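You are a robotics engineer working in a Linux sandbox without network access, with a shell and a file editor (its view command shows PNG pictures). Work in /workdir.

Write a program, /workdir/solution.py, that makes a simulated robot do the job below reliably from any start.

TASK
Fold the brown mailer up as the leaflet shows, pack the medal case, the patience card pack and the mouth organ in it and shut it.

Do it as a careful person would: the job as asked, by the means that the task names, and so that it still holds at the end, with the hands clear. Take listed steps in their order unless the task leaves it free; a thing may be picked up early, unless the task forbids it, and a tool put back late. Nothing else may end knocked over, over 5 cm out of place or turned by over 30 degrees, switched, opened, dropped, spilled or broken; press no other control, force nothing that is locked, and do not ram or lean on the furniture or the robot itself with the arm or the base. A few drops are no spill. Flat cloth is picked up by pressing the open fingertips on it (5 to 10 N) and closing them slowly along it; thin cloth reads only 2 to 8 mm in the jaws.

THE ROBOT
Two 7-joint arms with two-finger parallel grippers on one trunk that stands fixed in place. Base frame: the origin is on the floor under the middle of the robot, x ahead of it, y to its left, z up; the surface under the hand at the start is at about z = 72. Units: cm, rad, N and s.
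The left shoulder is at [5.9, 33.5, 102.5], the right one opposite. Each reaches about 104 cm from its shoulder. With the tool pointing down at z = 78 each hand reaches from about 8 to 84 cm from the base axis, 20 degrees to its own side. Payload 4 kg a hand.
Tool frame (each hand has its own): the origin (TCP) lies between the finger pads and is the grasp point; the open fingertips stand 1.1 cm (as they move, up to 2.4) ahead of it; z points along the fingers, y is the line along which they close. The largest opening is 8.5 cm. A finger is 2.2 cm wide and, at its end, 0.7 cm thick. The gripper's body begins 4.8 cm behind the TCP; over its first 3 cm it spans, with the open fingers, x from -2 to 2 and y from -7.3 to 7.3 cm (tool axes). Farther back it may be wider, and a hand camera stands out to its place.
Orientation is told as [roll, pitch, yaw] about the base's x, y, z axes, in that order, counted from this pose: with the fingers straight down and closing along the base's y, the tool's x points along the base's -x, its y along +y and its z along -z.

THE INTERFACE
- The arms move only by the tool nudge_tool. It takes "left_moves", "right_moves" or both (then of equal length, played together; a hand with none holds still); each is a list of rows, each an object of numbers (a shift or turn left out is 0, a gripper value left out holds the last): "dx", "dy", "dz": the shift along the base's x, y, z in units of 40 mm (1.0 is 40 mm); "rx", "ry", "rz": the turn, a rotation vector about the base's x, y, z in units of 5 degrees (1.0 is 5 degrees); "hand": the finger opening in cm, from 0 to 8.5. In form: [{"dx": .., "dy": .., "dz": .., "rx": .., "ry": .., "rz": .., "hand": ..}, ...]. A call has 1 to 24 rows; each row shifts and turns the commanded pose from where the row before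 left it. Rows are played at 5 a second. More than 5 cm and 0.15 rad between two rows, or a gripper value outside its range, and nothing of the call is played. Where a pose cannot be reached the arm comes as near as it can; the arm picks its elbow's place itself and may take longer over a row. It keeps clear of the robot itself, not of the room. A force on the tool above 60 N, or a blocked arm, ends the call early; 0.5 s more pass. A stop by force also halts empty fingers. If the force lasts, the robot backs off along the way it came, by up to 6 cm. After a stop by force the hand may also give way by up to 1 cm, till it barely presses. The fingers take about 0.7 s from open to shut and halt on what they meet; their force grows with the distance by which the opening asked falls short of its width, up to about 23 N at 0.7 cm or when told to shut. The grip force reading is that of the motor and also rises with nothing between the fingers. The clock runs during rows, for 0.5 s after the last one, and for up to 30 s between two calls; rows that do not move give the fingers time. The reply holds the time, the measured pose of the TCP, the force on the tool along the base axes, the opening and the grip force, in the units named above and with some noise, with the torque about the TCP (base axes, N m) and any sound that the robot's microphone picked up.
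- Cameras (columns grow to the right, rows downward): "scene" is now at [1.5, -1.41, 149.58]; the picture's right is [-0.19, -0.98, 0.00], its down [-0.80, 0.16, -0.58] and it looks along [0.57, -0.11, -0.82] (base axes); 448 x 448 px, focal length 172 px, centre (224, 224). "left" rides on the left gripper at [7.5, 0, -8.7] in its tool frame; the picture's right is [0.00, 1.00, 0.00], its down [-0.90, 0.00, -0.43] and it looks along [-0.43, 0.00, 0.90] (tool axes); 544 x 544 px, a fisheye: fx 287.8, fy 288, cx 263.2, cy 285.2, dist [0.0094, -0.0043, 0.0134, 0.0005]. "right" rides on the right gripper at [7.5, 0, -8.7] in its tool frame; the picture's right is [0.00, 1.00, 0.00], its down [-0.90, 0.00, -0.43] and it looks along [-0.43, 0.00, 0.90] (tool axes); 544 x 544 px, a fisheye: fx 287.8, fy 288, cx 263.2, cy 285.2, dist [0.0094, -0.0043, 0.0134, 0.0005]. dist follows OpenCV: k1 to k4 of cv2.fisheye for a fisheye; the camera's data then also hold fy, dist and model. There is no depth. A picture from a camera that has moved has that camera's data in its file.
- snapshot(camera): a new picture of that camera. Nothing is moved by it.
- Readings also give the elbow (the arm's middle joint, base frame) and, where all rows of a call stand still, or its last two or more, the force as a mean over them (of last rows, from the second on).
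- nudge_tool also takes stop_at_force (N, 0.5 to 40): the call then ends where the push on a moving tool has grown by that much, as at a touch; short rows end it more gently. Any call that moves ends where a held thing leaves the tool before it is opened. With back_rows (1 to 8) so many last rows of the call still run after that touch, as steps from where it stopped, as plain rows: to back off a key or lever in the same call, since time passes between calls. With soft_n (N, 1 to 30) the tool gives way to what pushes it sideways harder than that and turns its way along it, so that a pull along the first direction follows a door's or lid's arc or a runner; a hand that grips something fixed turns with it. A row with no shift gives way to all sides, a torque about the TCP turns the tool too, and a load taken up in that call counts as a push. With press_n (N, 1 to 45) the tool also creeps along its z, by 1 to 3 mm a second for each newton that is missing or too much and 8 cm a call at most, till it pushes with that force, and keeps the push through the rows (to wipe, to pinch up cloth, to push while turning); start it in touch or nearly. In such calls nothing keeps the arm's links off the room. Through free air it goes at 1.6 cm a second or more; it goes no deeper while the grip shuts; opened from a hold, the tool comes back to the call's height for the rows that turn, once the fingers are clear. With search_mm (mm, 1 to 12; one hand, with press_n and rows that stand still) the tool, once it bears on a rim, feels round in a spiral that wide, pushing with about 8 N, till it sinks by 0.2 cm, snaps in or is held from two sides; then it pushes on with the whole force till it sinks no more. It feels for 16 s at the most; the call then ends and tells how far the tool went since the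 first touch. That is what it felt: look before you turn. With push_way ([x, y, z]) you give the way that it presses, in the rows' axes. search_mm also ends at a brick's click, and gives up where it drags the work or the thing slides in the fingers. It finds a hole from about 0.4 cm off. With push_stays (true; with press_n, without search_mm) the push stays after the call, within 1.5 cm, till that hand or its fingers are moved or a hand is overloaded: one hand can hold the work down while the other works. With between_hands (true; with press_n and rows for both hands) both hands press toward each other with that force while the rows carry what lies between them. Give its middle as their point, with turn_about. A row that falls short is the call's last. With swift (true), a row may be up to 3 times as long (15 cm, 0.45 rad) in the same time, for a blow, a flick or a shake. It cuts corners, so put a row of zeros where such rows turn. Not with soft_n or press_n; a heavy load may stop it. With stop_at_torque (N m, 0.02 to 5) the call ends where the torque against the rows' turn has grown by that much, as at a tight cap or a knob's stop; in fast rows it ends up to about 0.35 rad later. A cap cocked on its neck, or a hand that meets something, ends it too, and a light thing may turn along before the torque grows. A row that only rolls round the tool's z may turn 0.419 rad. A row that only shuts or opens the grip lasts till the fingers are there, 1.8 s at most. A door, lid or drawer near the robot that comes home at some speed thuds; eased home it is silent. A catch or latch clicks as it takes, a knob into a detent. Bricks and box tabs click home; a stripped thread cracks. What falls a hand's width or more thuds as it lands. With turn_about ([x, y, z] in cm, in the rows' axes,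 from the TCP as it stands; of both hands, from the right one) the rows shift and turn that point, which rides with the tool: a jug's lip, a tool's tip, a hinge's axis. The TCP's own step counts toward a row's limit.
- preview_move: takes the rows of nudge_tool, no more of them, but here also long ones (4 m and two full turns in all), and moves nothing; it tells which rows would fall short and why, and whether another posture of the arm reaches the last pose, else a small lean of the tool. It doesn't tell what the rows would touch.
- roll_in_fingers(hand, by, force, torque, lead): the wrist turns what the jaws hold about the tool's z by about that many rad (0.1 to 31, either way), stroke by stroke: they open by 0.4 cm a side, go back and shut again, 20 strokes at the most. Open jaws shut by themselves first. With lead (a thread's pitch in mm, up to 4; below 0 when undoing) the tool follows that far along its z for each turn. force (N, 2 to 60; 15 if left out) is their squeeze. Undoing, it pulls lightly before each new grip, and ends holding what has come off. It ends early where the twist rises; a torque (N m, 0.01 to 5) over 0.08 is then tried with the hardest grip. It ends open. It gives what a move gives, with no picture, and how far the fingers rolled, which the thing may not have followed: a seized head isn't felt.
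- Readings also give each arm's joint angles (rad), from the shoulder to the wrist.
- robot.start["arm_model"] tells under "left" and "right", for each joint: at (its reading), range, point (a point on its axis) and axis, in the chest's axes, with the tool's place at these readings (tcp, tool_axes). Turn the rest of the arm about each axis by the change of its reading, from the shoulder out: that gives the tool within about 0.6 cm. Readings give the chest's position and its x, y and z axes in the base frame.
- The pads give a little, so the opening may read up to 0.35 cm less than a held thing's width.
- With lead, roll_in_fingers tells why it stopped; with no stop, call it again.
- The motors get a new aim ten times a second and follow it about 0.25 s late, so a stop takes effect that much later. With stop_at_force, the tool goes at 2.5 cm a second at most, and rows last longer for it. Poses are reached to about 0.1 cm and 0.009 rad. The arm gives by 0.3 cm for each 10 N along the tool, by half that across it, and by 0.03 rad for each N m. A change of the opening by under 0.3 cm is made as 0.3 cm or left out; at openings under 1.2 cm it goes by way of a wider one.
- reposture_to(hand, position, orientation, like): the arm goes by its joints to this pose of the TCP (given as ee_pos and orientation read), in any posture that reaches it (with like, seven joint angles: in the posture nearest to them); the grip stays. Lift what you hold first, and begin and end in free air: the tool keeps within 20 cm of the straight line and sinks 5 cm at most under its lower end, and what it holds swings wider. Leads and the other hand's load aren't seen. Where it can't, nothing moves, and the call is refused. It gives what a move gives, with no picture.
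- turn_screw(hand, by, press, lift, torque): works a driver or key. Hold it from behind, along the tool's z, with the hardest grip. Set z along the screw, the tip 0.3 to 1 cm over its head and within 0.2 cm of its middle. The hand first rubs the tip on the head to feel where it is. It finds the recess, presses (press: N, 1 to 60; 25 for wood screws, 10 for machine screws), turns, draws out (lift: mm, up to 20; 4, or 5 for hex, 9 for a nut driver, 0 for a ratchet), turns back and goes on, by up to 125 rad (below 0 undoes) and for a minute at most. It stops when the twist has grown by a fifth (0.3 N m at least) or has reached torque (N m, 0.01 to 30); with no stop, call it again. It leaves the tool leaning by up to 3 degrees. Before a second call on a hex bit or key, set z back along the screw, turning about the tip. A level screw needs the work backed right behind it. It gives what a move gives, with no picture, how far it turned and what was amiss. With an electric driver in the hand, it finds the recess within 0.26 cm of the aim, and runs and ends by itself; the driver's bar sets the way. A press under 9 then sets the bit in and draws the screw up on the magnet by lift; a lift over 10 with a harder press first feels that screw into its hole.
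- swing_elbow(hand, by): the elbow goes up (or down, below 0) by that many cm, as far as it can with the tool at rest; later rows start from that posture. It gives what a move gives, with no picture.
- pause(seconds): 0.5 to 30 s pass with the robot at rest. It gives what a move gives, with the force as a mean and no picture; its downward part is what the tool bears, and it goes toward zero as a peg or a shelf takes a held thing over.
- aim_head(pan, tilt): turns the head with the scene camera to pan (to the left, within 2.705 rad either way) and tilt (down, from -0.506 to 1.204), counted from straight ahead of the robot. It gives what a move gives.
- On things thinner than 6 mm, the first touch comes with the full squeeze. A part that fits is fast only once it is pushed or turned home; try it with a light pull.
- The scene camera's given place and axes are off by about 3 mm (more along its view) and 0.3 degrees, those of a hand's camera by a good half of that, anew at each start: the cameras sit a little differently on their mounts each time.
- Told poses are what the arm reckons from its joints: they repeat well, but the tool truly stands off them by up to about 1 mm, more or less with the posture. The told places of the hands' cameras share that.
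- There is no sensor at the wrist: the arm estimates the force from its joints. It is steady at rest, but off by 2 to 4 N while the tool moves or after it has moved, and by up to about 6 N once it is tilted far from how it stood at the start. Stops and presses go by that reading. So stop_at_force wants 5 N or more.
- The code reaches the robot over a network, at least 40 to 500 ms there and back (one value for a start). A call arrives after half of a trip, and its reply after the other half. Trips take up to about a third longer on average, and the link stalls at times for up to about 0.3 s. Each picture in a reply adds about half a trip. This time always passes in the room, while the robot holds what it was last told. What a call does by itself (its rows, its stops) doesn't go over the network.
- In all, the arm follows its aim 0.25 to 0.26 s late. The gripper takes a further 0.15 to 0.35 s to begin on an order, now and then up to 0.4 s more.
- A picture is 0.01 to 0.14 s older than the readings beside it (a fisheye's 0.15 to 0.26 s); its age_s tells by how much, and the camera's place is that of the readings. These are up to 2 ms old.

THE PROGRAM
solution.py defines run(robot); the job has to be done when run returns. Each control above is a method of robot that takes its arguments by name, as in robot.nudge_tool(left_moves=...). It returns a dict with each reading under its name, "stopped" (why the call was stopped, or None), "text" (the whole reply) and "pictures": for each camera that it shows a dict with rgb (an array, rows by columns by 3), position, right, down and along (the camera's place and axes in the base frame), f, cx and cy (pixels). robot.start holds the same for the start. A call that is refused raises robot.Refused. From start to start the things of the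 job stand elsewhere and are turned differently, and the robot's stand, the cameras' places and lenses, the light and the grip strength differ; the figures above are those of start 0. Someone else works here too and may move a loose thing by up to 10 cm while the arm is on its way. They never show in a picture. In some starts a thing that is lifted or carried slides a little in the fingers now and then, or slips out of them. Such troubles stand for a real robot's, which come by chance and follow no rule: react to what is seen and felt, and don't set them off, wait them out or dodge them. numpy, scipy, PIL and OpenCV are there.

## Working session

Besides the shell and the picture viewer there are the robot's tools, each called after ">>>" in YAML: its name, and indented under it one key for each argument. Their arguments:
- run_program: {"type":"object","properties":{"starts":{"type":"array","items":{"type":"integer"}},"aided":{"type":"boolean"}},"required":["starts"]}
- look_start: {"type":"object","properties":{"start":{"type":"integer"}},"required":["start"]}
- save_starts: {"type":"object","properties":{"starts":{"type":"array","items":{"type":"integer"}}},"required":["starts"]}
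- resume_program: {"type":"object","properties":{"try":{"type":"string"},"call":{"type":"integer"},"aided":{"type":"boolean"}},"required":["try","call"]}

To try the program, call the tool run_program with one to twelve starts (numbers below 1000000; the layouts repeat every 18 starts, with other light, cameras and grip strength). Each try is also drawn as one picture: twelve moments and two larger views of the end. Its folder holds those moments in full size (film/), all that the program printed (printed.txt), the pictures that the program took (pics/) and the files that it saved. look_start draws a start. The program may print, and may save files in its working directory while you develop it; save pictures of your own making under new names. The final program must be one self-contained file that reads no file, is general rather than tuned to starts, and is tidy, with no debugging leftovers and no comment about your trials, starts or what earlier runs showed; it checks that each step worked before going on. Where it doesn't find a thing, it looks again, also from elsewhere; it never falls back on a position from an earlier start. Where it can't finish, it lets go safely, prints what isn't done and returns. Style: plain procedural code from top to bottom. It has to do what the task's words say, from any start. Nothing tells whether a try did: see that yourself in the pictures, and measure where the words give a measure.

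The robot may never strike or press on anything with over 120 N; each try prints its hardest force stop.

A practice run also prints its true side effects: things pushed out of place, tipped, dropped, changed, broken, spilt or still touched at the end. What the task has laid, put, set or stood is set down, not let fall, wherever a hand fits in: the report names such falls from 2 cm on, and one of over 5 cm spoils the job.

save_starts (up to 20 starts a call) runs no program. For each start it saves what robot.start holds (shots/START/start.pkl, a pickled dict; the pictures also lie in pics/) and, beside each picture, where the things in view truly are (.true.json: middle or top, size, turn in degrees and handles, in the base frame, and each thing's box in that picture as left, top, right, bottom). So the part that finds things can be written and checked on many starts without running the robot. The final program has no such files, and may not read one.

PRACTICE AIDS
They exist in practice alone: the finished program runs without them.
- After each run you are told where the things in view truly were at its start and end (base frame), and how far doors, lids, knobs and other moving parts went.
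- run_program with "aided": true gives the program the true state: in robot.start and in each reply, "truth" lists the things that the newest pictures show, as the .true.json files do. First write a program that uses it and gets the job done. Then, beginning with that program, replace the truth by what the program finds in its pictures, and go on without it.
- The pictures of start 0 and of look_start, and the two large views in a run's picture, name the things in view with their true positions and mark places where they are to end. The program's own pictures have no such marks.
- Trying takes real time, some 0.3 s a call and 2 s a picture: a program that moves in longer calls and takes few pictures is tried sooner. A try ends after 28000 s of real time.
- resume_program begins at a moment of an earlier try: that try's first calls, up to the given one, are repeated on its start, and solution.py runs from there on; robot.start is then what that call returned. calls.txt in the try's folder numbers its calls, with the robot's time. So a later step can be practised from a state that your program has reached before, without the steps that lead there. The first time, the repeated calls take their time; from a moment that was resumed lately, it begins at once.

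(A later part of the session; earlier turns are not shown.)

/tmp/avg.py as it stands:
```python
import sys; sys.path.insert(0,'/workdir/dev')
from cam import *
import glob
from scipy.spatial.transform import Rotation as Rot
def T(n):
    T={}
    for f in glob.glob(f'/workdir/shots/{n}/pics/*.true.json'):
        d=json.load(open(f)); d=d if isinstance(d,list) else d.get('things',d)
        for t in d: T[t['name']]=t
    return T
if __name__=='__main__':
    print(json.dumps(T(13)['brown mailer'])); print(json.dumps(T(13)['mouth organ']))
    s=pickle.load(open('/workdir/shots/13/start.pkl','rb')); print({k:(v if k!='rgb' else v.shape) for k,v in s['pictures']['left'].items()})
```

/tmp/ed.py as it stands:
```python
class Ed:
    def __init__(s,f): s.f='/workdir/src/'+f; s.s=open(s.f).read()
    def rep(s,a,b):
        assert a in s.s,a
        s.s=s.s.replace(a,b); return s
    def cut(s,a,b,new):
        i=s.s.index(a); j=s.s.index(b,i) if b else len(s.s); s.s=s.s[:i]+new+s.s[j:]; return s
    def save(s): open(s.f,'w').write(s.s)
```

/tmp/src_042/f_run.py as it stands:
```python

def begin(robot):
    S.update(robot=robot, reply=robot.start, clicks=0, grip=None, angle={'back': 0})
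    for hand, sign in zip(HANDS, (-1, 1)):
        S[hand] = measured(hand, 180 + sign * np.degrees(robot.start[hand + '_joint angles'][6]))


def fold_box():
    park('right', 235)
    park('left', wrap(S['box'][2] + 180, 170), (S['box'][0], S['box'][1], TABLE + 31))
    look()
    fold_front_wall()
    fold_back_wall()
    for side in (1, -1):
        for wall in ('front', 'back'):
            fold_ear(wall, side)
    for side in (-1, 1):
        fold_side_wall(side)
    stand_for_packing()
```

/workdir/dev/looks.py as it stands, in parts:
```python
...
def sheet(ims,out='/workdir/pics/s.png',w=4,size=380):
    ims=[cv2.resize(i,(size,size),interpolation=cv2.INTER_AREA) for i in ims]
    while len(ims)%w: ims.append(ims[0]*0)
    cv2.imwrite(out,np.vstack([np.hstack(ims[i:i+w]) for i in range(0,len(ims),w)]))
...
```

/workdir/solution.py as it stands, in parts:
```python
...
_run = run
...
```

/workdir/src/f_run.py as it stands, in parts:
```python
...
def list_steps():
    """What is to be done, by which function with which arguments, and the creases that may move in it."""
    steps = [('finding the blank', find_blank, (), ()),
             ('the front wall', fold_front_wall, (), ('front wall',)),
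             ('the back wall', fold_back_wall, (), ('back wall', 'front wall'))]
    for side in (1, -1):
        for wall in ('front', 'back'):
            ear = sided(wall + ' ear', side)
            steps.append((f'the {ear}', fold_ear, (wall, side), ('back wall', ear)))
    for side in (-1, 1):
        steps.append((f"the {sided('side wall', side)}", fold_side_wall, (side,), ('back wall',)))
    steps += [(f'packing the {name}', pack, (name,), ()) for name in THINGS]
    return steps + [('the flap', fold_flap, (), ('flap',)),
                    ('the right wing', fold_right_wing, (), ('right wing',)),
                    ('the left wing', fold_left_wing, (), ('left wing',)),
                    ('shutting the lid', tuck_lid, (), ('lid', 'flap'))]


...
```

>>> resume_program:
  try: "057_start9"
  call: 267
  aided: true

```text
start 9: the program ran to its end; ended at 608 s after 27 calls; force stops 0; side effects: none; picture: runs/061_start9/film.png
truly, at the start (base frame, cm): brown mailer middle [56.6, 16.0, 72.1], turned -105.0 degrees; medal case middle [61.2, -18.1, 74.0], turned 77.0 degrees; brown mailer inside top [57.0, 15.9, 72.3], turned -105.0 degrees; patience card pack middle [70.9, -20.2, 74.0], turned 63.0 degrees; mouth organ middle [79.8, -23.5, 74.1], turned 79.0 degrees; brown mailer front wall middle [47.4, 18.4, 72.1], turned to 0.0 degrees (shut 90.0, open 0.0); brown mailer left front ear middle [50.6, 30.1, 72.1], turned to -0.0 degrees (shut 90.0, open 0.0); brown mailer left outer wall middle [60.0, 29.0, 72.1], turned to -0.0 degrees (shut 90.0, open 0.0); brown mailer left wall top middle [61.1, 32.9, 72.1], turned to 0.0 degrees (shut 90.0, open 0.0); brown mailer right front ear middle [44.4, 6.6, 72.1], turned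 to -0.0 degrees (shut 90.0, open 0.0); brown mailer left inner wall middle [62.1, 36.7, 72.1], turned to 0.0 degrees (shut 90.0, open 0.0); brown mailer back wall middle [65.8, 13.5, 72.1], turned to -0.0 degrees (shut 90.0, open 0.0); brown mailer right inner wall middle [51.1, -4.7, 72.1], turned to 0.0 degrees (shut 90.0, open 0.0); brown mailer left back ear middle [68.8, 25.3, 72.1], turned to 0.0 degrees (shut 90.0, open 0.0); brown mailer right outer wall middle [53.1, 2.9, 72.1], turned to -0.0 degrees (shut 90.0, open 0.0); yellow job board middle [70.7, -20.7, 72.6], turned 73.0 degrees
truly, at the end (base frame, cm): brown mailer left wall top middle [49.3, 29.7, 79.5], turned to 83.1 degrees (shut 90.0, open 0.0); brown mailer left outer wall middle [49.2, 30.0, 75.8], turned to 89.7 degrees (shut 90.0, open 0.0); brown mailer lid middle [49.6, 20.2, 79.2], turned to 91.3 degrees (shut 90.0, open 0.0); brown mailer front wall middle [43.6, 20.0, 75.8], turned to 89.3 degrees (shut 90.0, open 0.0); brown mailer right wall top middle [49.9, 10.7, 79.5], turned to 83.2 degrees (shut 90.0, open 0.0); brown mailer right inner wall middle [49.9, 11.1, 75.9], turned to 96.2 degrees (shut 90.0, open 0.0); brown mailer right outer wall middle [49.9, 10.3, 75.8], turned to 89.7 degrees (shut 90.0, open 0.0); yellow job board middle [70.7, -20.7, 72.6], turned 73.0 degrees
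truly, parts that move: brown mailer front wall turns from 90 (shut) to 0 (open) degrees: 0 at the start, 0 to 90 on the way, 89.3 at the end; brown mailer left front ear turns from 90 (shut) to 0 (open) degrees: -0 at the start, -0 to 89.5 on the way, 89.5 at the end; brown mailer left outer wall turns from 90 (shut) to 0 (open) degrees: -0 at the start, -0 to 89.7 on the way, 89.7 at the end; brown mailer left wall top turns from 90 (shut) to 0 (open) degrees: 0 at the start, 0 to 83.1 on the way, 83.1 at the end; brown mailer right front ear turns from 90 (shut) to 0 (open) degrees: -0 at the start, -0 to -0 on the way, -0 at the end; brown mailer left inner wall turns from 90 (shut) to 0 (open) degrees: 0 at the start, 0 to 96.4 on the way, 96.3 at the end; brown mailer back wall turns from 90 (shut) to 0 (open) degrees: -0 at the start, -0 to 91.1 on the way, 91 at the end; brown mailer right inner wall turns from 90 (shut) to 0 (open) degrees: 0 at the start, 0 to 96.2 on the way, 96.2 at the end
```

```bash
cd /workdir; ./lg 1
```

```text
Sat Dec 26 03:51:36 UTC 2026
runs/061_start9 294 607.9 s snapshot
21/5 [69.6,104.3,96.0,96.8,91.0,89.6] -0.2,0,0 t=576 |l e[0,0.1,-0.4] F[2,1,4] g5.0 |r e[0,0,0] F[0,0,-1] g3.0
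21/7 [70.6,103.9,96.0,96.8,91.0,89.6] -0.1,0,0 t=577 |l e[0.1,0,-0.4] F[3,-1,2] g7.1 |r e[0,0,0] F[0,0,-1] g3.0
True
12 [79.3,98.9,96.0,96.8,91.1,89.6] -0.1,0,0 t=579 |l e[0,0,-0.4] F[3,0,5] g7.1 |r e[0,0,0] F[0,0,0] g3.0
  [main] 583s [49.6, 20.2, 2.0] was -0.1,0,0 saw -0.2,0.3,1 m .37 L=79>81 
  [main] 585s [49.6, 20.2, 2.0] was -0.2,0.2,1 saw -0.2,0.3,1 m .36 F=99>8 
  [tuck_lid] 588s [49.6, 20.2, 2.0] was -0.2,0.2,1 saw -0.2,0.2,1 m .36 
  [tuck_lid] 605s [49.6, 20.2, 2.0] was -0.2,0.2,1 saw -0.3,0.2,-0 m .36 L=91>94 
  [main] 608s [49.6, 20.2, 2.0] was -0.3,0.2,0 saw -0.3,0.2,0 m .34 F=88>60 
edge 39.9 cpu 5
```

```bash
cd /workdir; python3 - <<'E'
import sys; sys.path.insert(0,'dev')
from looks import *
F=sorted(glob.glob('runs/061_start9/pics/*.png'))
sheet([cv2.imread(f) for f in F[-10:-8]+F[-2:]])
exec(open('/tmp/ed.py').read())
e=Ed('f_run.py'); e.rep("('lid', 'flap'))]","('lid',))]"); e.save()
E
```

```text
(no output)
```

View /workdir/pics/s.png

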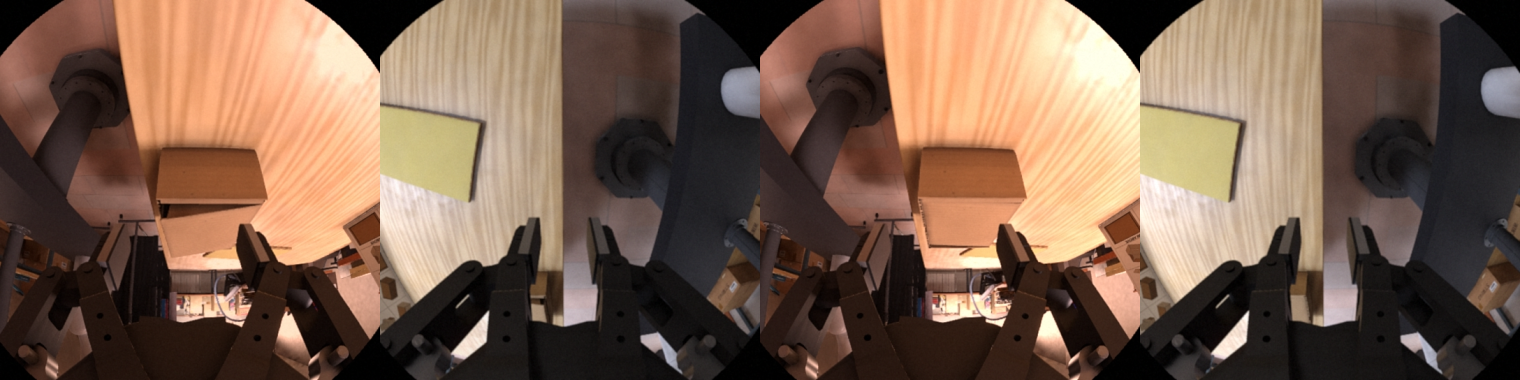

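```bash
cd /workdir; cat dev/dry3.py | head -80; ./mk <<'E'
_run(robot)
E
python3 -m pyflakes solution.py 2>&1 | head
```

```text
import sys,glob; sys.path.insert(0,'/workdir/dev'); sys.path.insert(0,'/tmp')
from dry import *
from avg import T
def load3(start=13):
    G={}; exec(''.join(open(f).read() for f in sorted(glob.glob('/workdir/src/[a-f]_*.py'))),G)
    F=Fake(G,start); S=G['S']; t=T(start); F.start['stopped']=None; F.Refused=KeyboardInterrupt
    m=t['brown mailer']; first=[1]
    def find_mailer(p,creases,*a):
        if first: first.pop(); S['box']=np.r_[m['centre'][:2],m['yaw']+90.]
        return True
    G['find_mailer']=find_mailer; G['find_table_edge']=lambda p:40.
    def tp(*h): S['pictures']={'right':0}; return [0]*len(h)
    G['take_pictures']=tp
    G['opening']=lambda h:0.3; G['holds']=lambda n:True; G['require']=lambda *a:0
    G['see_thing']=lambda n,*a:(np.r_[t[n]['centre'][:2],73.2],t[n]['yaw'])
    G['fit_thing']=lambda p,n,place,hs,*a,**k:(0.4,place,hs[0])
    def rep(hand,position,orientation,like):
        F.p[hand]=np.array(position); F.R[hand]=Rot.from_euler('xyz',orientation).as_matrix()@R0; F.t+=3; return F.reply()
    F.reposture_to=rep
    L=lambda s:'L' if s>0 else 'R'
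    def wrapf(name,before=None,after=None,check=True):
        f=G[name]
        def g(*a,**k):
            builtins.print('--',name,[x for x in a if not isinstance(x,np.ndarray)]); old=F.check; F.check=check
            if before: before(*a)
            r=f(*a,**k); F.check=old
            if after: after(*a)
            return r
        G[name]=g
    off=lambda *a:F.mark(None)
    wrapf('shove',check=False); wrapf('slide',check=False); wrapf('bring_to_edge',check=False); wrapf('find_blank',check=False)
    wrapf('fold_front_wall',lambda:F.mark('front'),off); wrapf('take_front_wall',None,lambda *a:F.mark(None,front=90))
    wrapf('fold_back_wall',lambda:F.mark('back'),lambda:F.mark(None,back=70))
    wrapf('fold_ear',lambda w,s:F.mark(w+'ear'+L(s)),off); wrapf('take_flap',None,lambda:F.mark(None,back=89))
    wrapf('roll_side_wall',lambda s:F.mark('outer'+L(s)),lambda s:F.mark(None,**{k+L(s):90 for k in('outer','top','inner','frontear','backear')}))
    for n in ('lock_side_wall','pick','put_in','take_lid','leave_mailer','let_go','check_inside','free_hands','survey','draw_to_slot','stand_for_packing'): wrapf(n)
    wrapf('fold_flap',lambda:F.mark('flap'),off)
    wrapf('fold_wing',lambda h,s,m:F.mark('wing'+L(s)),off); wrapf('tuck_lid',check=False)
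    return G,F
if __name__=='__main__':
    G,F=load3(int(sys.argv[1]))
    if len(sys.argv)>2:
        def attempt(step,a,c):
            if step is not G['find_blank']: G['free_hands'](); G['survey'](c); G['leave_mailer']('left',180,29)
            step(*a)
        G['attempt']=attempt
    G['run'](F)
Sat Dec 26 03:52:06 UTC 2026
python3.13: No module named pyflakes
```

```bash
cd /workdir; sed -i "s/'stand_for_packing'/'stand_mailer'/; s/    G\['fit_thing'\]=/    G['median_hues']=lambda *a:0; G['spot']=lambda p,n,*a:(0.9,np.r_[G['world']([0.2,G['THINGS'][n]['y'],0])[:2],S['box'][2]])\n    G['fit_thing']=/" dev/dry3.py; python3 dev/dry3.py 13 2>&1 | grep -v '^--' | tail -30 | cut -c1-200
```

```text
124 t=289 n=1 r:62-62 r:lid/cam=-0.0@0 
125 t=290 n=2 r:63-63 r:lid/cam=0.12@0 r:flap/cam=-0.0@1 
126 t=291 n=1 r:62-62  
127 t=293 n=5 r:45-59  
128 t=296 n=13 l:47-58 angle=0.0@0 
129 t=298 n=4 l:53-58 angle=-148.25@3 pad
130 t=299 n=1 l:53-53 angle=-174.69@0 l:lid/finger=0.38@0 l:lid/pad=-0.0@0 l:lid/knuckle=0.39@0 l:wingL/finger=0.38@0 l:wingL/pivot=0.05@0 l:wingL/pad=-0.0@0 l:wingL/knuckle=-0.0@0 pad
131 t=301 n=10 r:46-60 angle=-82.5@0 l:lid/finger=0.38@9 l:lid/pad=-0.0@9 l:lid/knuckle=0.39@9 l:wingL/finger=0.38@9 l:wingL/pivot=0.05@9 l:wingL/pad=-0.0@9 l:wingL/knuckle=-0.0@9 
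132 t=305 n=12 r:49-58 angle=-121.97@11 l:lid/finger=0.38@11 l:lid/pad=-0.0@11 l:lid/knuckle=0.39@11 l:wingL/finger=0.38@11 l:wingL/pivot=0.05@11 l:wingL/pad=-0.0@11 l:wingL/knuckle=-0.0@11 l:flap/fin
133 t=309 n=3 r:49-51 angle=-90.98@0 l:lid/finger=0.38@2 l:lid/pad=-0.0@2 l:lid/knuckle=0.39@2 l:wingL/finger=0.38@2 l:wingL/pivot=0.05@2 l:wingL/pad=-0.0@2 l:wingL/knuckle=-0.0@2 pad
134 t=312 n=13 r:30-46 angle=0.0@0 l:lid/finger=0.38@12 l:lid/pad=-0.0@12 l:lid/knuckle=0.39@12 l:wingL/finger=0.38@12 l:wingL/pivot=0.05@12 l:wingL/pad=-0.0@12 l:wingL/knuckle=-0.0@12 
135 t=316 n=14 r:37-43 angle=-168.81@13 l:lid/finger=0.38@13 l:lid/pad=-0.0@13 l:lid/knuckle=0.39@13 l:wingL/finger=0.38@13 l:wingL/pivot=0.05@13 l:wingL/pad=-0.0@13 l:wingL/knuckle=-0.0@13 r:flap/elb
136 t=322 n=4 r:33-38 angle=-124.32@0 l:lid/finger=0.38@3 l:lid/pad=-0.0@3 l:lid/knuckle=0.39@3 l:wingL/finger=0.38@3 l:wingL/pivot=0.05@3 l:wingL/pad=-0.0@3 l:wingL/knuckle=-0.0@3 pad
137 t=323 n=1 l:53-53  
138 t=324 n=3 l:55-58  
139 t=328 n=15 r:33-56 r:flap/elbow=-0.0@12 
140 t=329 n=1 r:56-56 r:front/finger=0.55@0 r:front/pivot=0.36@0 r:front/pad=-0.0@0 r:front/knuckle=0.25@0 
141 t=333 n=16 l:53-59 angle=0.0@0 r:front/finger=0.55@15 r:front/pivot=0.36@15 r:front/pad=-0.0@15 r:front/knuckle=0.25@15 
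142 t=336 n=14 l:45-56 angle=-166.82@13 r:front/finger=0.55@13 r:front/pivot=0.36@13 r:front/pad=-0.0@13 r:front/knuckle=0.25@13 l:flap/elbow=0.54@13 finger,pad
143 t=342 n=4 l:45-51 angle=-124.32@0 r:front/finger=0.55@3 r:front/pivot=0.36@3 r:front/pad=-0.0@3 r:front/knuckle=0.25@3 pad
144 t=343 n=1 r:56-56  
145 t=345 n=4 r:50-56  
146 t=347 n=9 r:46-52  
147 t=354 n=16 l:49-56  
148 t=359 n=21 l:45-55  
149 t=360 n=2 l:44-45  
150 t=362 n=4 l:43-44  
151 t=364 n=6 l:42-43  
152 t=366 n=8 l:43-46  
The mailer is folded, packed and shut.
```

>>> run_program:
  starts: [10,13,14,15,16,17,8,1]
  aided: true

```text
start 10: the program ran to its end; ended at 182 s after 79 calls; force stops 0; side effects: none; picture: runs/062_start10/film.png
truly, at the start (base frame, cm): brown mailer middle [57.8, 9.6, 72.1], turned -71.0 degrees; medal case middle [61.2, -31.9, 74.0], turned 115.0 degrees; brown mailer inside top [58.2, 9.7, 72.3], turned -71.0 degrees; patience card pack middle [70.0, -27.6, 74.0], turned 101.0 degrees; mouth organ middle [79.1, -24.7, 74.1], turned 117.0 degrees; brown mailer left outer wall middle [53.5, 22.3, 72.1], turned to -0.0 degrees (shut 90.0, open 0.0); yellow job board middle [70.2, -28.1, 72.6], turned 111.0 degrees; brown mailer left front ear middle [45.0, 18.0, 72.1], turned to -0.0 degrees (shut 90.0, open 0.0); brown mailer front wall middle [48.8, 6.5, 72.1], turned to 0.0 degrees (shut 90.0, open 0.0); brown mailer left wall top middle [52.2, 26.1, 72.1], turned to 0.0 degrees (shut 90.0, open 0.0); brown mailer left back ear middle [62.8, 24.1, 72.1], turned to 0.0 degrees (shut 90.0, open 0.0); brown mailer back wall middle [66.9, 12.6, 72.1], turned to -0.0 degrees (shut 90.0, open 0.0); brown mailer left inner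 wall middle [50.9, 29.8, 72.1], turned to 0.0 degrees (shut 90.0, open 0.0); brown mailer right front ear middle [52.9, -5.0, 72.1], turned to -0.0 degrees (shut 90.0, open 0.0); brown mailer right outer wall middle [62.2, -3.2, 72.1], turned to -0.0 degrees (shut 90.0, open 0.0); brown mailer right inner wall middle [64.8, -10.7, 72.1], turned to 0.0 degrees (shut 90.0, open 0.0)
truly, at the end (base frame, cm): brown mailer middle [57.4, 29.1, 72.1], turned 35.0 degrees; medal case middle [61.2, -31.9, 74.0], turned 115.0 degrees; brown mailer inside top [57.2, 29.5, 72.3], turned 35.0 degrees; patience card pack middle [70.0, -27.6, 74.0], turned 101.0 degrees; mouth organ middle [79.1, -24.7, 74.1], turned 117.0 degrees; brown mailer front wall middle [60.8, 24.3, 75.8], turned to 89.9 degrees (shut 90.0, open 0.0); brown mailer left front ear middle [51.9, 16.5, 75.7], turned to -32.2 degrees (shut 90.0, open 0.0); brown mailer right front ear middle [71.3, 29.8, 75.7], turned to -32.2 degrees (shut 90.0, open 0.0); brown mailer left outer wall middle [46.3, 21.5, 72.2], turned to 0.1 degrees (shut 90.0, open 0.0); brown mailer right outer wall middle [68.6, 36.8, 72.2], turned to 0.2 degrees (shut 90.0, open 0.0); brown mailer back wall middle [52.0, 37.0, 72.1], turned to -0.0 degrees (shut 90.0, open 0.0); brown mailer left inner wall middle [39.8, 17.0, 72.2], turned to 0.0 degrees (shut 90.0, open 0.0); brown mailer left wall top middle [43.0, 19.2, 72.2], turned to 0.0 degrees (shut 90.0, open 0.0); brown mailer right wall top middle [71.8, 39.1, 72.2], turned to 0.0 degrees (shut 90.0, open 0.0); brown mailer left back ear middle [42.1, 30.0, 72.2], turned to 0.1 degrees (shut 90.0, open 0.0); brown mailer right back ear middle [62.1, 43.8, 72.2], turned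 to 0.2 degrees (shut 90.0, open 0.0)
truly, parts that move: brown mailer left outer wall turns from 90 (shut) to 0 (open) degrees: -0 at the start, -0 to 0.1 on the way, 0.1 at the end; brown mailer left front ear turns from 90 (shut) to 0 (open) degrees: -0 at the start, -63.4 to -0 on the way, -32.2 at the end; brown mailer front wall turns from 90 (shut) to 0 (open) degrees: 0 at the start, 0 to 156.8 on the way, 89.9 at the end; brown mailer left wall top turns from 90 (shut) to 0 (open) degrees: 0 at the start, 0 to 0 on the way, 0 at the end; brown mailer left back ear turns from 90 (shut) to 0 (open) degrees: 0 at the start, 0 to 0.1 on the way, 0.1 at the end; brown mailer back wall turns from 90 (shut) to 0 (open) degrees: -0 at the start, -0 to -0 on the way, -0 at the end; brown mailer left inner wall turns from 90 (shut) to 0 (open) degrees: 0 at the start, 0 to 0 on the way, 0 at the end; brown mailer right front ear turns from 90 (shut) to 0 (open) degrees: -0 at the start, -63.4 to -0 on the way, -32.2 at the end

start 13: the program ran to its end; ended at 623 s after 282 calls; force stops 0; side effects: none; picture: runs/062_start13/film.png
truly, at the start (base frame, cm): brown mailer middle [62.0, 27.9, 72.1], turned -90.0 degrees; medal case middle [68.6, -22.4, 74.0], turned -147.0 degrees; brown mailer inside top [62.4, 27.9, 72.3], turned -90.0 degrees; patience card pack middle [63.1, -14.3, 74.0], turned -161.0 degrees; mouth organ middle [59.0, -5.7, 74.1], turned -145.0 degrees; yellow job board middle [63.6, -14.0, 72.6], turned -151.0 degrees; brown mailer front wall middle [52.5, 27.9, 72.1], turned to 0.0 degrees (shut 90.0, open 0.0); brown mailer right front ear middle [52.6, 15.8, 72.1], turned to -0.0 degrees (shut 90.0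, open 0.0); brown mailer right outer wall middle [62.0, 14.4, 72.1], turned to -0.0 degrees (shut 90.0, open 0.0); brown mailer right wall top middle [62.0, 10.4, 72.1], turned to 0.0 degrees (shut 90.0, open 0.0); brown mailer left front ear middle [52.7, 40.0, 72.1], turned to -0.0 degrees (shut 90.0, open 0.0); brown mailer right inner wall middle [62.0, 6.5, 72.1], turned to 0.0 degrees (shut 90.0, open 0.0); brown mailer back wall middle [71.6, 27.9, 72.1], turned to -0.0 degrees (shut 90.0, open 0.0); brown mailer left outer wall middle [62.1, 41.4, 72.1], turned to -0.0 degrees (shut 90.0, open 0.0); brown mailer right back ear middle [71.4, 15.7, 72.1], turned to 0.0 degrees (shut 90.0, open 0.0); brown mailer left wall top middle [62.1, 45.4, 72.1], turned to 0.0 degrees (shut 90.0, open 0.0)
truly, at the end (base frame, cm): brown mailer left wall top middle [48.7, 29.6, 79.5], turned to 87.0 degrees (shut 90.0, open 0.0); brown mailer left outer wall middle [48.7, 30.0, 75.8], turned to 89.6 degrees (shut 90.0, open 0.0); brown mailer lid middle [48.9, 20.1, 79.2], turned to 91.3 degrees (shut 90.0, open 0.0); brown mailer front wall middle [42.9, 20.0, 75.8], turned to 89.3 degrees (shut 90.0, open 0.0); brown mailer right wall top middle [49.1, 10.6, 79.5], turned to 87.2 degrees (shut 90.0, open 0.0); brown mailer right inner wall middle [49.1, 11.0, 75.9], turned to 92.2 degrees (shut 90.0, open 0.0); brown mailer right outer wall middle [49.1, 10.3, 75.8], turned to 89.6 degrees (shut 90.0, open 0.0); yellow job board middle [63.5, -14.0, 72.6], turned -151.0 degrees
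truly, parts that move: brown mailer front wall turns from 90 (shut) to 0 (open) degrees: 0 at the start, 0 to 153.7 on the way, 89.3 at the end; brown mailer right front ear turns from 90 (shut) to 0 (open) degrees: -0 at the start, -53.2 to 148.1 on the way, 89.5 at the end; brown mailer right outer wall turns from 90 (shut) to 0 (open) degrees: -0 at the start, -0 to 89.8 on the way, 89.6 at the end; brown mailer right wall top turns from 90 (shut) to 0 (open) degrees: 0 at the start, 0 to 98.6 on the way, 87.2 at the end; brown mailer left front ear turns from 90 (shut) to 0 (open) degrees: -0 at the start, -53.2 to 146.7 on the way, 89.5 at the end; brown mailer right inner wall turns from 90 (shut) to 0 (open) degrees: 0 at the start, 0 to 108.5 on the way, 92.2 at the end; brown mailer back wall turns from 90 (shut) to 0 (open) degrees: -0 at the start, -0 to 134.2 on the way, 91 at the end; brown mailer left outer wall turns from 90 (shut) to 0 (open) degrees: -0 at the start, -0.1 to 90 on the way, 89.6 at the end

start 14: the program ran to its end; ended at 608 s after 282 calls; force stops 0; side effects: none; picture: runs/062_start14/film.png
truly, at the start (base frame, cm): brown mailer middle [56.9, 26.2, 72.1], turned -122.0 degrees; medal case middle [73.8, -26.5, 74.0], turned -91.0 degrees; brown mailer inside top [57.2, 26.0, 72.3], turned -122.0 degrees; patience card pack middle [64.0, -26.5, 74.0], turned -105.0 degrees; mouth organ middle [54.5, -25.1, 74.1], turned -89.0 degrees; brown mailer front wall middle [48.9, 31.3, 72.1], turned to 0.0 degrees (shut 90.0, open 0.0); brown mailer left front ear middle [55.5, 41.5, 72.1], turned to -0.0 degrees (shut 90.0, open 0.0); brown mailer left outer wall middle [64.2, 37.6, 72.1], turned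 to -0.0 degrees (shut 90.0, open 0.0); brown mailer back wall middle [65.0, 21.1, 72.1], turned to -0.0 degrees (shut 90.0, open 0.0); yellow job board middle [64.0, -26.0, 72.6], turned -95.0 degrees; brown mailer right front ear middle [42.4, 21.0, 72.1], turned to -0.0 degrees (shut 90.0, open 0.0); brown mailer left wall top middle [66.3, 40.9, 72.1], turned to 0.0 degrees (shut 90.0, open 0.0); brown mailer right outer wall middle [49.7, 14.8, 72.1], turned to -0.0 degrees (shut 90.0, open 0.0); brown mailer left back ear middle [71.4, 31.4, 72.1], turned to 0.0 degrees (shut 90.0, open 0.0); brown mailer right back ear middle [58.3, 10.9, 72.1], turned to 0.0 degrees (shut 90.0, open 0.0); brown mailer left inner wall middle [68.4, 44.2, 72.1], turned to 0.0 degrees (shut 90.0, open 0.0)
truly, at the end (base frame, cm): brown mailer left wall top middle [48.7, 29.5, 79.5], turned to 88.4 degrees (shut 90.0, open 0.0); brown mailer left outer wall middle [48.7, 29.9, 75.8], turned to 89.6 degrees (shut 90.0, open 0.0); brown mailer left lid wing middle [48.9, 28.4, 76.5], turned to 96.1 degrees (shut 90.0, open 0.0); brown mailer lid middle [48.8, 20.0, 79.2], turned to 91.3 degrees (shut 90.0, open 0.0); brown mailer front wall middle [42.8, 20.0, 75.8], turned to 89.3 degrees (shut 90.0, open 0.0); brown mailer back wall middle [54.6, 20.0, 75.8], turned to 91.0 degrees (shut 90.0, open 0.0); brown mailer right wall top middle [48.8, 10.5, 79.5], turned to 85.2 degrees (shut 90.0, open 0.0); brown mailer right inner wall middle [48.8, 10.9, 75.9], turned to 94.2 degrees (shut 90.0, open 0.0); brown mailer right outer wall middle [48.8, 10.2, 75.8], turned to 89.6 degrees (shut 90.0, open 0.0); yellow job board middle [64.0, -26.0, 72.6], turned -95.0 degrees
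truly, parts that move: brown mailer front wall turns from 90 (shut) to 0 (open) degrees: 0 at the start, 0 to 156.4 on the way, 89.3 at the end; brown mailer left front ear turns from 90 (shut) to 0 (open) degrees: -0 at the start, -62.2 to 145.3 on the way, 89.5 at the end; brown mailer left outer wall turns from 90 (shut) to 0 (open) degrees: -0 at the start, -0.1 to 90 on the way, 89.6 at the end; brown mailer back wall turns from 90 (shut) to 0 (open) degrees: -0 at the start, -0 to 134.4 on the way, 91 at the end; brown mailer right front ear turns from 90 (shut) to 0 (open) degrees: -0 at the start, -62.2 to 150.1 on the way, 89.5 at the end; brown mailer left wall top turns from 90 (shut) to 0 (open) degrees: 0 at the start, 0 to 98.3 on the way, 88.4 at the end; brown mailer right outer wall turns from 90 (shut) to 0 (open) degrees: -0 at the start, -0 to 90 on the way, 89.6 at the end; brown mailer left back ear turns from 90 (shut) to 0 (open) degrees: 0 at the start, -0.4 to 141.1 on the way, 89.5 at the end

start 15: the program ran to its end; ended at 604 s after 288 calls; force stops 0; side effects: none; picture: runs/062_start15/film.png
truly, at the start (base frame, cm): brown mailer middle [60.6, 25.7, 72.1], turned -106.0 degrees; medal case middle [55.4, -21.7, 74.0], turned 125.0 degrees; brown mailer inside top [61.0, 25.6, 72.3], turned -106.0 degrees; patience card pack middle [63.3, -15.9, 74.0], turned 111.0 degrees; mouth organ middle [71.7, -11.4, 74.1], turned 127.0 degrees; brown mailer front wall middle [51.5, 28.3, 72.1], turned to 0.0 degrees (shut 90.0, open 0.0); brown mailer right front ear middle [48.3, 16.6, 72.1], turned to -0.0 degrees (shut 90.0, open 0.0); brown mailer right outer wall middle [57.0, 12.7, 72.1], turned to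 -0.0 degrees (shut 90.0, open 0.0); brown mailer left front ear middle [54.8, 40.0, 72.1], turned to -0.0 degrees (shut 90.0, open 0.0); brown mailer back wall middle [69.8, 23.2, 72.1], turned to -0.0 degrees (shut 90.0, open 0.0); brown mailer right wall top middle [55.9, 8.9, 72.1], turned to 0.0 degrees (shut 90.0, open 0.0); brown mailer left outer wall middle [64.3, 38.7, 72.1], turned to -0.0 degrees (shut 90.0, open 0.0); yellow job board middle [63.6, -16.3, 72.6], turned 121.0 degrees; brown mailer right back ear middle [66.4, 11.5, 72.1], turned to 0.0 degrees (shut 90.0, open 0.0); brown mailer right inner wall middle [54.9, 5.1, 72.1], turned to 0.0 degrees (shut 90.0, open 0.0); brown mailer left wall top middle [65.4, 42.6, 72.1], turned to 0.0 degrees (shut 90.0, open 0.0)
truly, at the end (base frame, cm): brown mailer middle [48.6, 20.2, 72.1], turned -89.0 degrees; brown mailer left wall top middle [48.4, 29.8, 79.5], turned to 88.5 degrees (shut 90.0, open 0.0); brown mailer left outer wall middle [48.4, 30.1, 75.8], turned to 89.6 degrees (shut 90.0, open 0.0); brown mailer left lid wing middle [48.6, 28.7, 76.5], turned to 94.1 degrees (shut 90.0, open 0.0); brown mailer lid middle [48.6, 20.2, 79.2], turned to 91.2 degrees (shut 90.0, open 0.0); brown mailer front wall middle [42.6, 20.2, 75.8], turned to 89.3 degrees (shut 90.0, open 0.0); brown mailer back wall middle [54.4, 20.3, 75.8], turned to 91.0 degrees (shut 90.0, open 0.0); brown mailer right wall top middle [48.7, 10.7, 79.5], turned to 88.3 degrees (shut 90.0, open 0.0); brown mailer right inner wall middle [48.7, 11.1, 75.9], turned to 91.1 degrees (shut 90.0, open 0.0); brown mailer right outer wall middle [48.7, 10.4, 75.8], turned to 89.6 degrees (shut 90.0, open 0.0); yellow job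 board middle [63.6, -16.3, 72.6], turned 121.0 degrees
truly, parts that move: brown mailer front wall turns from 90 (shut) to 0 (open) degrees: 0 at the start, 0 to 155.4 on the way, 89.3 at the end; brown mailer right front ear turns from 90 (shut) to 0 (open) degrees: -0 at the start, -58.8 to 146.6 on the way, 89.5 at the end; brown mailer right outer wall turns from 90 (shut) to 0 (open) degrees: -0 at the start, -0 to 90 on the way, 89.6 at the end; brown mailer left front ear turns from 90 (shut) to 0 (open) degrees: -0 at the start, -58.8 to 146.3 on the way, 89.5 at the end; brown mailer back wall turns from 90 (shut) to 0 (open) degrees: -0 at the start, -0 to 134.5 on the way, 91 at the end; brown mailer right wall top turns from 90 (shut) to 0 (open) degrees: 0 at the start, 0 to 99.3 on the way, 88.3 at the end; brown mailer left outer wall turns from 90 (shut) to 0 (open) degrees: -0 at the start, -0.1 to 90 on the way, 89.6 at the end; brown mailer right back ear turns from 90 (shut) to 0 (open) degrees: 0 at the start, -0.5 to 146.7 on the way, 89.5 at the end

start 16: the program ran to its end; ended at 678 s after 281 calls; force stops 0; side effects: none; picture: runs/062_start16/film.png
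truly, at the start (base frame, cm): brown mailer middle [62.6, 30.6, 72.1], turned -43.0 degrees; medal case middle [74.5, -9.0, 74.0], turned -104.0 degrees; brown mailer inside top [62.8, 30.9, 72.3], turned -43.0 degrees; patience card pack middle [64.9, -6.8, 74.0], turned -118.0 degrees; mouth organ middle [56.0, -3.3, 74.1], turned -102.0 degrees; yellow job board middle [65.1, -6.3, 72.6], turned -108.0 degrees; brown mailer left front ear middle [47.3, 32.1, 72.1], turned to -0.0 degrees (shut 90.0, open 0.0); brown mailer front wall middle [56.0, 23.7, 72.1], turned to 0.0 degrees (shut 90.0, open 0.0); brown mailer left outer wall middle [52.8, 39.9, 72.1], turned to -0.0 degrees (shut 90.0, open 0.0); brown mailer left wall top middle [49.9, 42.6, 72.1], turned to 0.0 degrees (shut 90.0, open 0.0); brown mailer left inner wall middle [47.0, 45.3, 72.1], turned to 0.0 degrees (shut 90.0, open 0.0); brown mailer right front ear middle [64.9, 15.4, 72.1], turned to -0.0 degrees (shut 90.0, open 0.0); brown mailer left back ear middle [60.2, 45.8, 72.1], turned to 0.0 degrees (shut 90.0, open 0.0); brown mailer back wall middle [69.1, 37.5, 72.1], turned to -0.0 degrees (shut 90.0, open 0.0); brown mailer right outer wall middle [72.4, 21.3, 72.1], turned to -0.0 degrees (shut 90.0, open 0.0); brown mailer right wall top middle [75.3, 18.5, 72.1], turned to 0.0 degrees (shut 90.0, open 0.0)
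truly, at the end (base frame, cm): brown mailer left wall top middle [49.7, 29.6, 79.5], turned to 89.8 degrees (shut 90.0, open 0.0); brown mailer left outer wall middle [49.7, 30.0, 75.8], turned to 89.6 degrees (shut 90.0, open 0.0); brown mailer left lid wing middle [49.8, 28.6, 76.5], turned to 95.0 degrees (shut 90.0, open 0.0); brown mailer lid middle [49.7, 20.1, 79.2], turned to 91.3 degrees (shut 90.0, open 0.0); brown mailer front wall middle [43.7, 20.1, 75.8], turned to 89.3 degrees (shut 90.0, open 0.0); brown mailer right wall top middle [49.6, 10.6, 79.5], turned to 85.7 degrees (shut 90.0, open 0.0); brown mailer right inner wall middle [49.6, 11.0, 75.9], turned to 93.8 degrees (shut 90.0, open 0.0); brown mailer right outer wall middle [49.6, 10.3, 75.8], turned to 89.6 degrees (shut 90.0, open 0.0); yellow job board middle [65.1, -6.3, 72.6], turned -108.0 degrees
truly, parts that move: brown mailer left front ear turns from 90 (shut) to 0 (open) degrees: -0 at the start, -68.8 to 147.2 on the way, 89.5 at the end; brown mailer front wall turns from 90 (shut) to 0 (open) degrees: 0 at the start, 0 to 158.4 on the way, 89.3 at the end; brown mailer left outer wall turns from 90 (shut) to 0 (open) degrees: -0 at the start, -0.1 to 90.2 on the way, 89.6 at the end; brown mailer left wall top turns from 90 (shut) to 0 (open) degrees: 0 at the start, 0 to 99.2 on the way, 89.8 at the end; brown mailer left inner wall turns from 90 (shut) to 0 (open) degrees: 0 at the start, 0 to 110.5 on the way, 89.7 at the end; brown mailer right front ear turns from 90 (shut) to 0 (open) degrees: -0 at the start, -68.8 to 146.2 on the way, 89.5 at the end; brown mailer left back ear turns from 90 (shut) to 0 (open) degrees: 0 at the start, -0.4 to 144.7 on the way, 89.5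 at the end; brown mailer back wall turns from 90 (shut) to 0 (open) degrees: -0 at the start, -0 to 134.4 on the way, 91 at the end

start 17: the program ran to its end; ended at 551 s after 274 calls; force stops 0; side effects: none; picture: runs/062_start17/film.png
truly, at the start (base frame, cm): brown mailer middle [57.9, 20.6, 72.1], turned -71.0 degrees; medal case middle [74.9, -20.5, 74.0], turned -98.0 degrees; brown mailer inside top [58.3, 20.7, 72.3], turned -71.0 degrees; patience card pack middle [65.1, -19.4, 74.0], turned -112.0 degrees; mouth organ middle [55.9, -17.0, 74.1], turned -96.0 degrees; brown mailer front wall middle [48.9, 17.5, 72.1], turned to 0.0 degrees (shut 90.0, open 0.0); yellow job board middle [65.2, -18.9, 72.6], turned -102.0 degrees; brown mailer left front ear middle [45.1, 29.1, 72.1], turned to -0.0 degrees (shut 90.0, open 0.0); brown mailer left outer wall middle [53.6, 33.4, 72.1], turned to -0.0 degrees (shut 90.0, open 0.0); brown mailer left wall top middle [52.3, 37.1, 72.1], turned to 0.0 degrees (shut 90.0, open 0.0); brown mailer right front ear middle [52.9, 6.1, 72.1], turned to -0.0 degrees (shut 90.0, open 0.0); brown mailer back wall middle [67.0, 23.6, 72.1], turned to -0.0 degrees (shut 90.0, open 0.0); brown mailer left back ear middle [63.0, 35.1, 72.1], turned to 0.0 degrees (shut 90.0, open 0.0); brown mailer left inner wall middle [51.1, 40.9, 72.1], turned to 0.0 degrees (shut 90.0, open 0.0); brown mailer right outer wall middle [62.2, 7.8, 72.1], turned to -0.0 degrees (shut 90.0, open 0.0); brown mailer right wall top middle [63.5, 4.0, 72.1], turned to 0.0 degrees (shut 90.0, open 0.0)
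truly, at the end (base frame, cm): brown mailer left wall top middle [49.3, 29.6, 79.5], turned to 85.8 degrees (shut 90.0, open 0.0); brown mailer left outer wall middle [49.3, 29.9, 75.8], turned to 89.6 degrees (shut 90.0, open 0.0); brown mailer lid middle [49.3, 20.1, 79.2], turned to 91.3 degrees (shut 90.0, open 0.0); brown mailer front wall middle [43.4, 20.1, 75.8], turned to 89.3 degrees (shut 90.0, open 0.0); brown mailer back wall middle [55.1, 20.1, 75.8], turned to 91.0 degrees (shut 90.0, open 0.0); brown mailer right wall top middle [49.3, 10.6, 79.5], turned to 87.1 degrees (shut 90.0, open 0.0); brown mailer right inner wall middle [49.3, 10.9, 75.9], turned to 92.3 degrees (shut 90.0, open 0.0); brown mailer right outer wall middle [49.3, 10.2, 75.8], turned to 89.6 degrees (shut 90.0, open 0.0); yellow job board middle [65.2, -18.9, 72.6], turned -102.0 degrees
truly, parts that move: brown mailer front wall turns from 90 (shut) to 0 (open) degrees: 0 at the start, 0 to 158.8 on the way, 89.3 at the end; brown mailer left front ear turns from 90 (shut) to 0 (open) degrees: -0 at the start, -70 to 145.1 on the way, 89.5 at the end; brown mailer left outer wall turns from 90 (shut) to 0 (open) degrees: -0 at the start, -0.1 to 90.2 on the way, 89.6 at the end; brown mailer left wall top turns from 90 (shut) to 0 (open) degrees: 0 at the start, 0 to 98.4 on the way, 85.8 at the end; brown mailer right front ear turns from 90 (shut) to 0 (open) degrees: -0 at the start, -70 to 148.6 on the way, 89.5 at the end; brown mailer back wall turns from 90 (shut) to 0 (open) degrees: -0 at the start, -0 to 134.4 on the way, 91 at the end; brown mailer left back ear turns from 90 (shut) to 0 (open) degrees: 0 at the start, -0.4 to 142.6 on the way, 89.5 at the end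; brown mailer left inner wall turns from 90 (shut) to 0 (open) degrees: 0 at the start, 0 to 110.1 on the way, 93.7 at the end

start 8: the program ran to its end; ended at 597 s after 295 calls; force stops 0; side effects: none; picture: runs/062_start8/film.png
truly, at the start (base frame, cm): brown mailer middle [52.1, 16.7, 72.1], turned -113.0 degrees; medal case middle [55.5, -25.0, 74.0], turned 106.0 degrees; brown mailer inside top [52.5, 16.5, 72.3], turned -113.0 degrees; patience card pack middle [64.9, -22.1, 74.0], turned 92.0 degrees; mouth organ middle [74.3, -20.6, 74.1], turned 108.0 degrees; brown mailer back wall middle [60.9, 12.9, 72.1], turned to -0.0 degrees (shut 90.0, open 0.0); brown mailer front wall middle [43.4, 20.4, 72.1], turned to 0.0 degrees (shut 90.0, open 0.0); brown mailer right outer wall middle [46.8, 4.3, 72.1], turned to -0.0 degrees (shut 90.0, open 0.0); brown mailer right back ear middle [56.0, 1.8, 72.1], turned to 0.0 degrees (shut 90.0, open 0.0); brown mailer right front ear middle [38.7, 9.2, 72.1], turned to -0.0 degrees (shut 90.0, open 0.0); brown mailer left outer wall middle [57.5, 29.1, 72.1], turned to -0.0 degrees (shut 90.0, open 0.0); brown mailer right wall top middle [45.2, 0.6, 72.1], turned to 0.0 degrees (shut 90.0, open 0.0); brown mailer left back ear middle [65.6, 24.1, 72.1], turned to 0.0 degrees (shut 90.0, open 0.0); brown mailer left front ear middle [48.3, 31.5, 72.1], turned to -0.0 degrees (shut 90.0, open 0.0); yellow job board middle [65.0, -22.5, 72.6], turned 102.0 degrees; brown mailer lid middle [69.6, 9.2, 72.1], turned to -0.0 degrees (shut 90.0, open 0.0)
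truly, at the end (base frame, cm): brown mailer left wall top middle [49.2, 29.8, 79.5], turned to 88.1 degrees (shut 90.0, open 0.0); brown mailer left outer wall middle [49.2, 30.1, 75.8], turned to 89.6 degrees (shut 90.0, open 0.0); brown mailer left lid wing middle [49.4, 28.9, 76.5], turned to 92.8 degrees (shut 90.0, open 0.0); brown mailer lid middle [49.5, 20.3, 79.2], turned to 91.3 degrees (shut 90.0, open 0.0); brown mailer front wall middle [43.5, 20.1, 75.8], turned to 89.3 degrees (shut 90.0, open 0.0); brown mailer right wall top middle [49.8, 10.8, 79.5], turned to 86.0 degrees (shut 90.0, open 0.0); brown mailer right inner wall middle [49.7, 11.2, 75.9], turned to 93.5 degrees (shut 90.0, open 0.0); brown mailer right outer wall middle [49.8, 10.4, 75.8], turned to 89.6 degrees (shut 90.0, open 0.0); yellow job board middle [65.0, -22.5, 72.6], turned 102.0 degrees
truly, parts that move: brown mailer back wall turns from 90 (shut) to 0 (open) degrees: -0 at the start, -0 to 134.5 on the way, 91 at the end; brown mailer front wall turns from 90 (shut) to 0 (open) degrees: 0 at the start, 0 to 157.1 on the way, 89.3 at the end; brown mailer right outer wall turns from 90 (shut) to 0 (open) degrees: -0 at the start, -0 to 90.2 on the way, 89.6 at the end; brown mailer right back ear turns from 90 (shut) to 0 (open) degrees: 0 at the start, -0.3 to 146.8 on the way, 89.5 at the end; brown mailer right front ear turns from 90 (shut) to 0 (open) degrees: -0 at the start, -64.2 to 146.3 on the way, 89.5 at the end; brown mailer left outer wall turns from 90 (shut) to 0 (open) degrees: -0 at the start, -0.1 to 90.3 on the way, 89.6 at the end; brown mailer right wall top turns from 90 (shut) to 0 (open) degrees: 0 at the start, 0 to 99.2 on the way, 86 at the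 end; brown mailer left back ear turns from 90 (shut) to 0 (open) degrees: 0 at the start, -0.4 to 142 on the way, 89.5 at the end

start 1: the program ran to its end; ended at 644 s after 313 calls; force stops 0; side effects: none; picture: runs/062_start1/film.png
truly, at the start (base frame, cm): brown mailer middle [60.1, 22.2, 72.1], turned -80.0 degrees; medal case middle [70.7, -26.1, 74.0], turned -113.0 degrees; brown mailer inside top [60.5, 22.2, 72.3], turned -80.0 degrees; patience card pack middle [61.6, -22.4, 74.0], turned -127.0 degrees; mouth organ middle [53.4, -17.6, 74.1], turned -111.0 degrees; brown mailer front wall middle [50.7, 20.5, 72.1], turned to 0.0 degrees (shut 90.0, open 0.0); yellow job board middle [61.8, -21.9, 72.6], turned -117.0 degrees; brown mailer left front ear middle [48.7, 32.5, 72.1], turned to -0.0 degrees (shut 90.0, open 0.0); brown mailer right front ear middle [52.9, 8.6, 72.1], turned to -0.0 degrees (shut 90.0, open 0.0); brown mailer left outer wall middle [57.7, 35.5, 72.1], turned to -0.0 degrees (shut 90.0, open 0.0); brown mailer right outer wall middle [62.4, 8.9, 72.1], turned to -0.0 degrees (shut 90.0, open 0.0); brown mailer left wall top middle [57.0, 39.4, 72.1], turned to 0.0 degrees (shut 90.0, open 0.0); brown mailer back wall middle [69.5, 23.9, 72.1], turned to -0.0 degrees (shut 90.0, open 0.0); brown mailer right wall top middle [63.1, 5.0, 72.1], turned to 0.0 degrees (shut 90.0, open 0.0); brown mailer left inner wall middle [56.3, 43.3, 72.1], turned to 0.0 degrees (shut 90.0, open 0.0); brown mailer left back ear middle [67.2, 35.8, 72.1], turned to 0.0 degrees (shut 90.0, open 0.0)
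truly, at the end (base frame, cm): brown mailer left wall top middle [48.6, 29.4, 79.5], turned to 89.3 degrees (shut 90.0, open 0.0); brown mailer left outer wall middle [48.6, 29.7, 75.8], turned to 89.6 degrees (shut 90.0, open 0.0); brown mailer left lid wing middle [48.8, 28.4, 76.5], turned to 94.7 degrees (shut 90.0, open 0.0); brown mailer lid middle [48.8, 19.9, 79.2], turned to 91.3 degrees (shut 90.0, open 0.0); brown mailer front wall middle [42.8, 19.8, 75.8], turned to 89.3 degrees (shut 90.0, open 0.0); brown mailer back wall middle [54.6, 19.9, 75.8], turned to 91.0 degrees (shut 90.0, open 0.0); brown mailer right wall top middle [48.9, 10.4, 79.5], turned to 86.6 degrees (shut 90.0, open 0.0); brown mailer right inner wall middle [48.9, 10.7, 75.9], turned to 92.9 degrees (shut 90.0, open 0.0); brown mailer right outer wall middle [48.9, 10.0, 75.8], turned to 89.6 degrees (shut 90.0, open 0.0); yellow job board middle [61.8, -21.9, 72.6], turned -117.0 degrees
truly, parts that move: brown mailer front wall turns from 90 (shut) to 0 (open) degrees: 0 at the start, 0 to 154.9 on the way, 89.3 at the end; brown mailer left front ear turns from 90 (shut) to 0 (open) degrees: -0 at the start, -57.2 to 146.1 on the way, 89.5 at the end; brown mailer right front ear turns from 90 (shut) to 0 (open) degrees: -0 at the start, -57.2 to 149 on the way, 89.5 at the end; brown mailer left outer wall turns from 90 (shut) to 0 (open) degrees: -0 at the start, -0.1 to 90 on the way, 89.6 at the end; brown mailer right outer wall turns from 90 (shut) to 0 (open) degrees: -0 at the start, -0 to 90 on the way, 89.6 at the end; brown mailer left wall top turns from 90 (shut) to 0 (open) degrees: 0 at the start, 0 to 98.3 on the way, 89.3 at the end; brown mailer back wall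 turns from 90 (shut) to 0 (open) degrees: -0 at the start, -0 to 134.5 on the way, 91 at the end; brown mailer right wall top turns from 90 (shut) to 0 (open) degrees: 0 at the start, 0 to 98.8 on the way, 86.6 at the end
```

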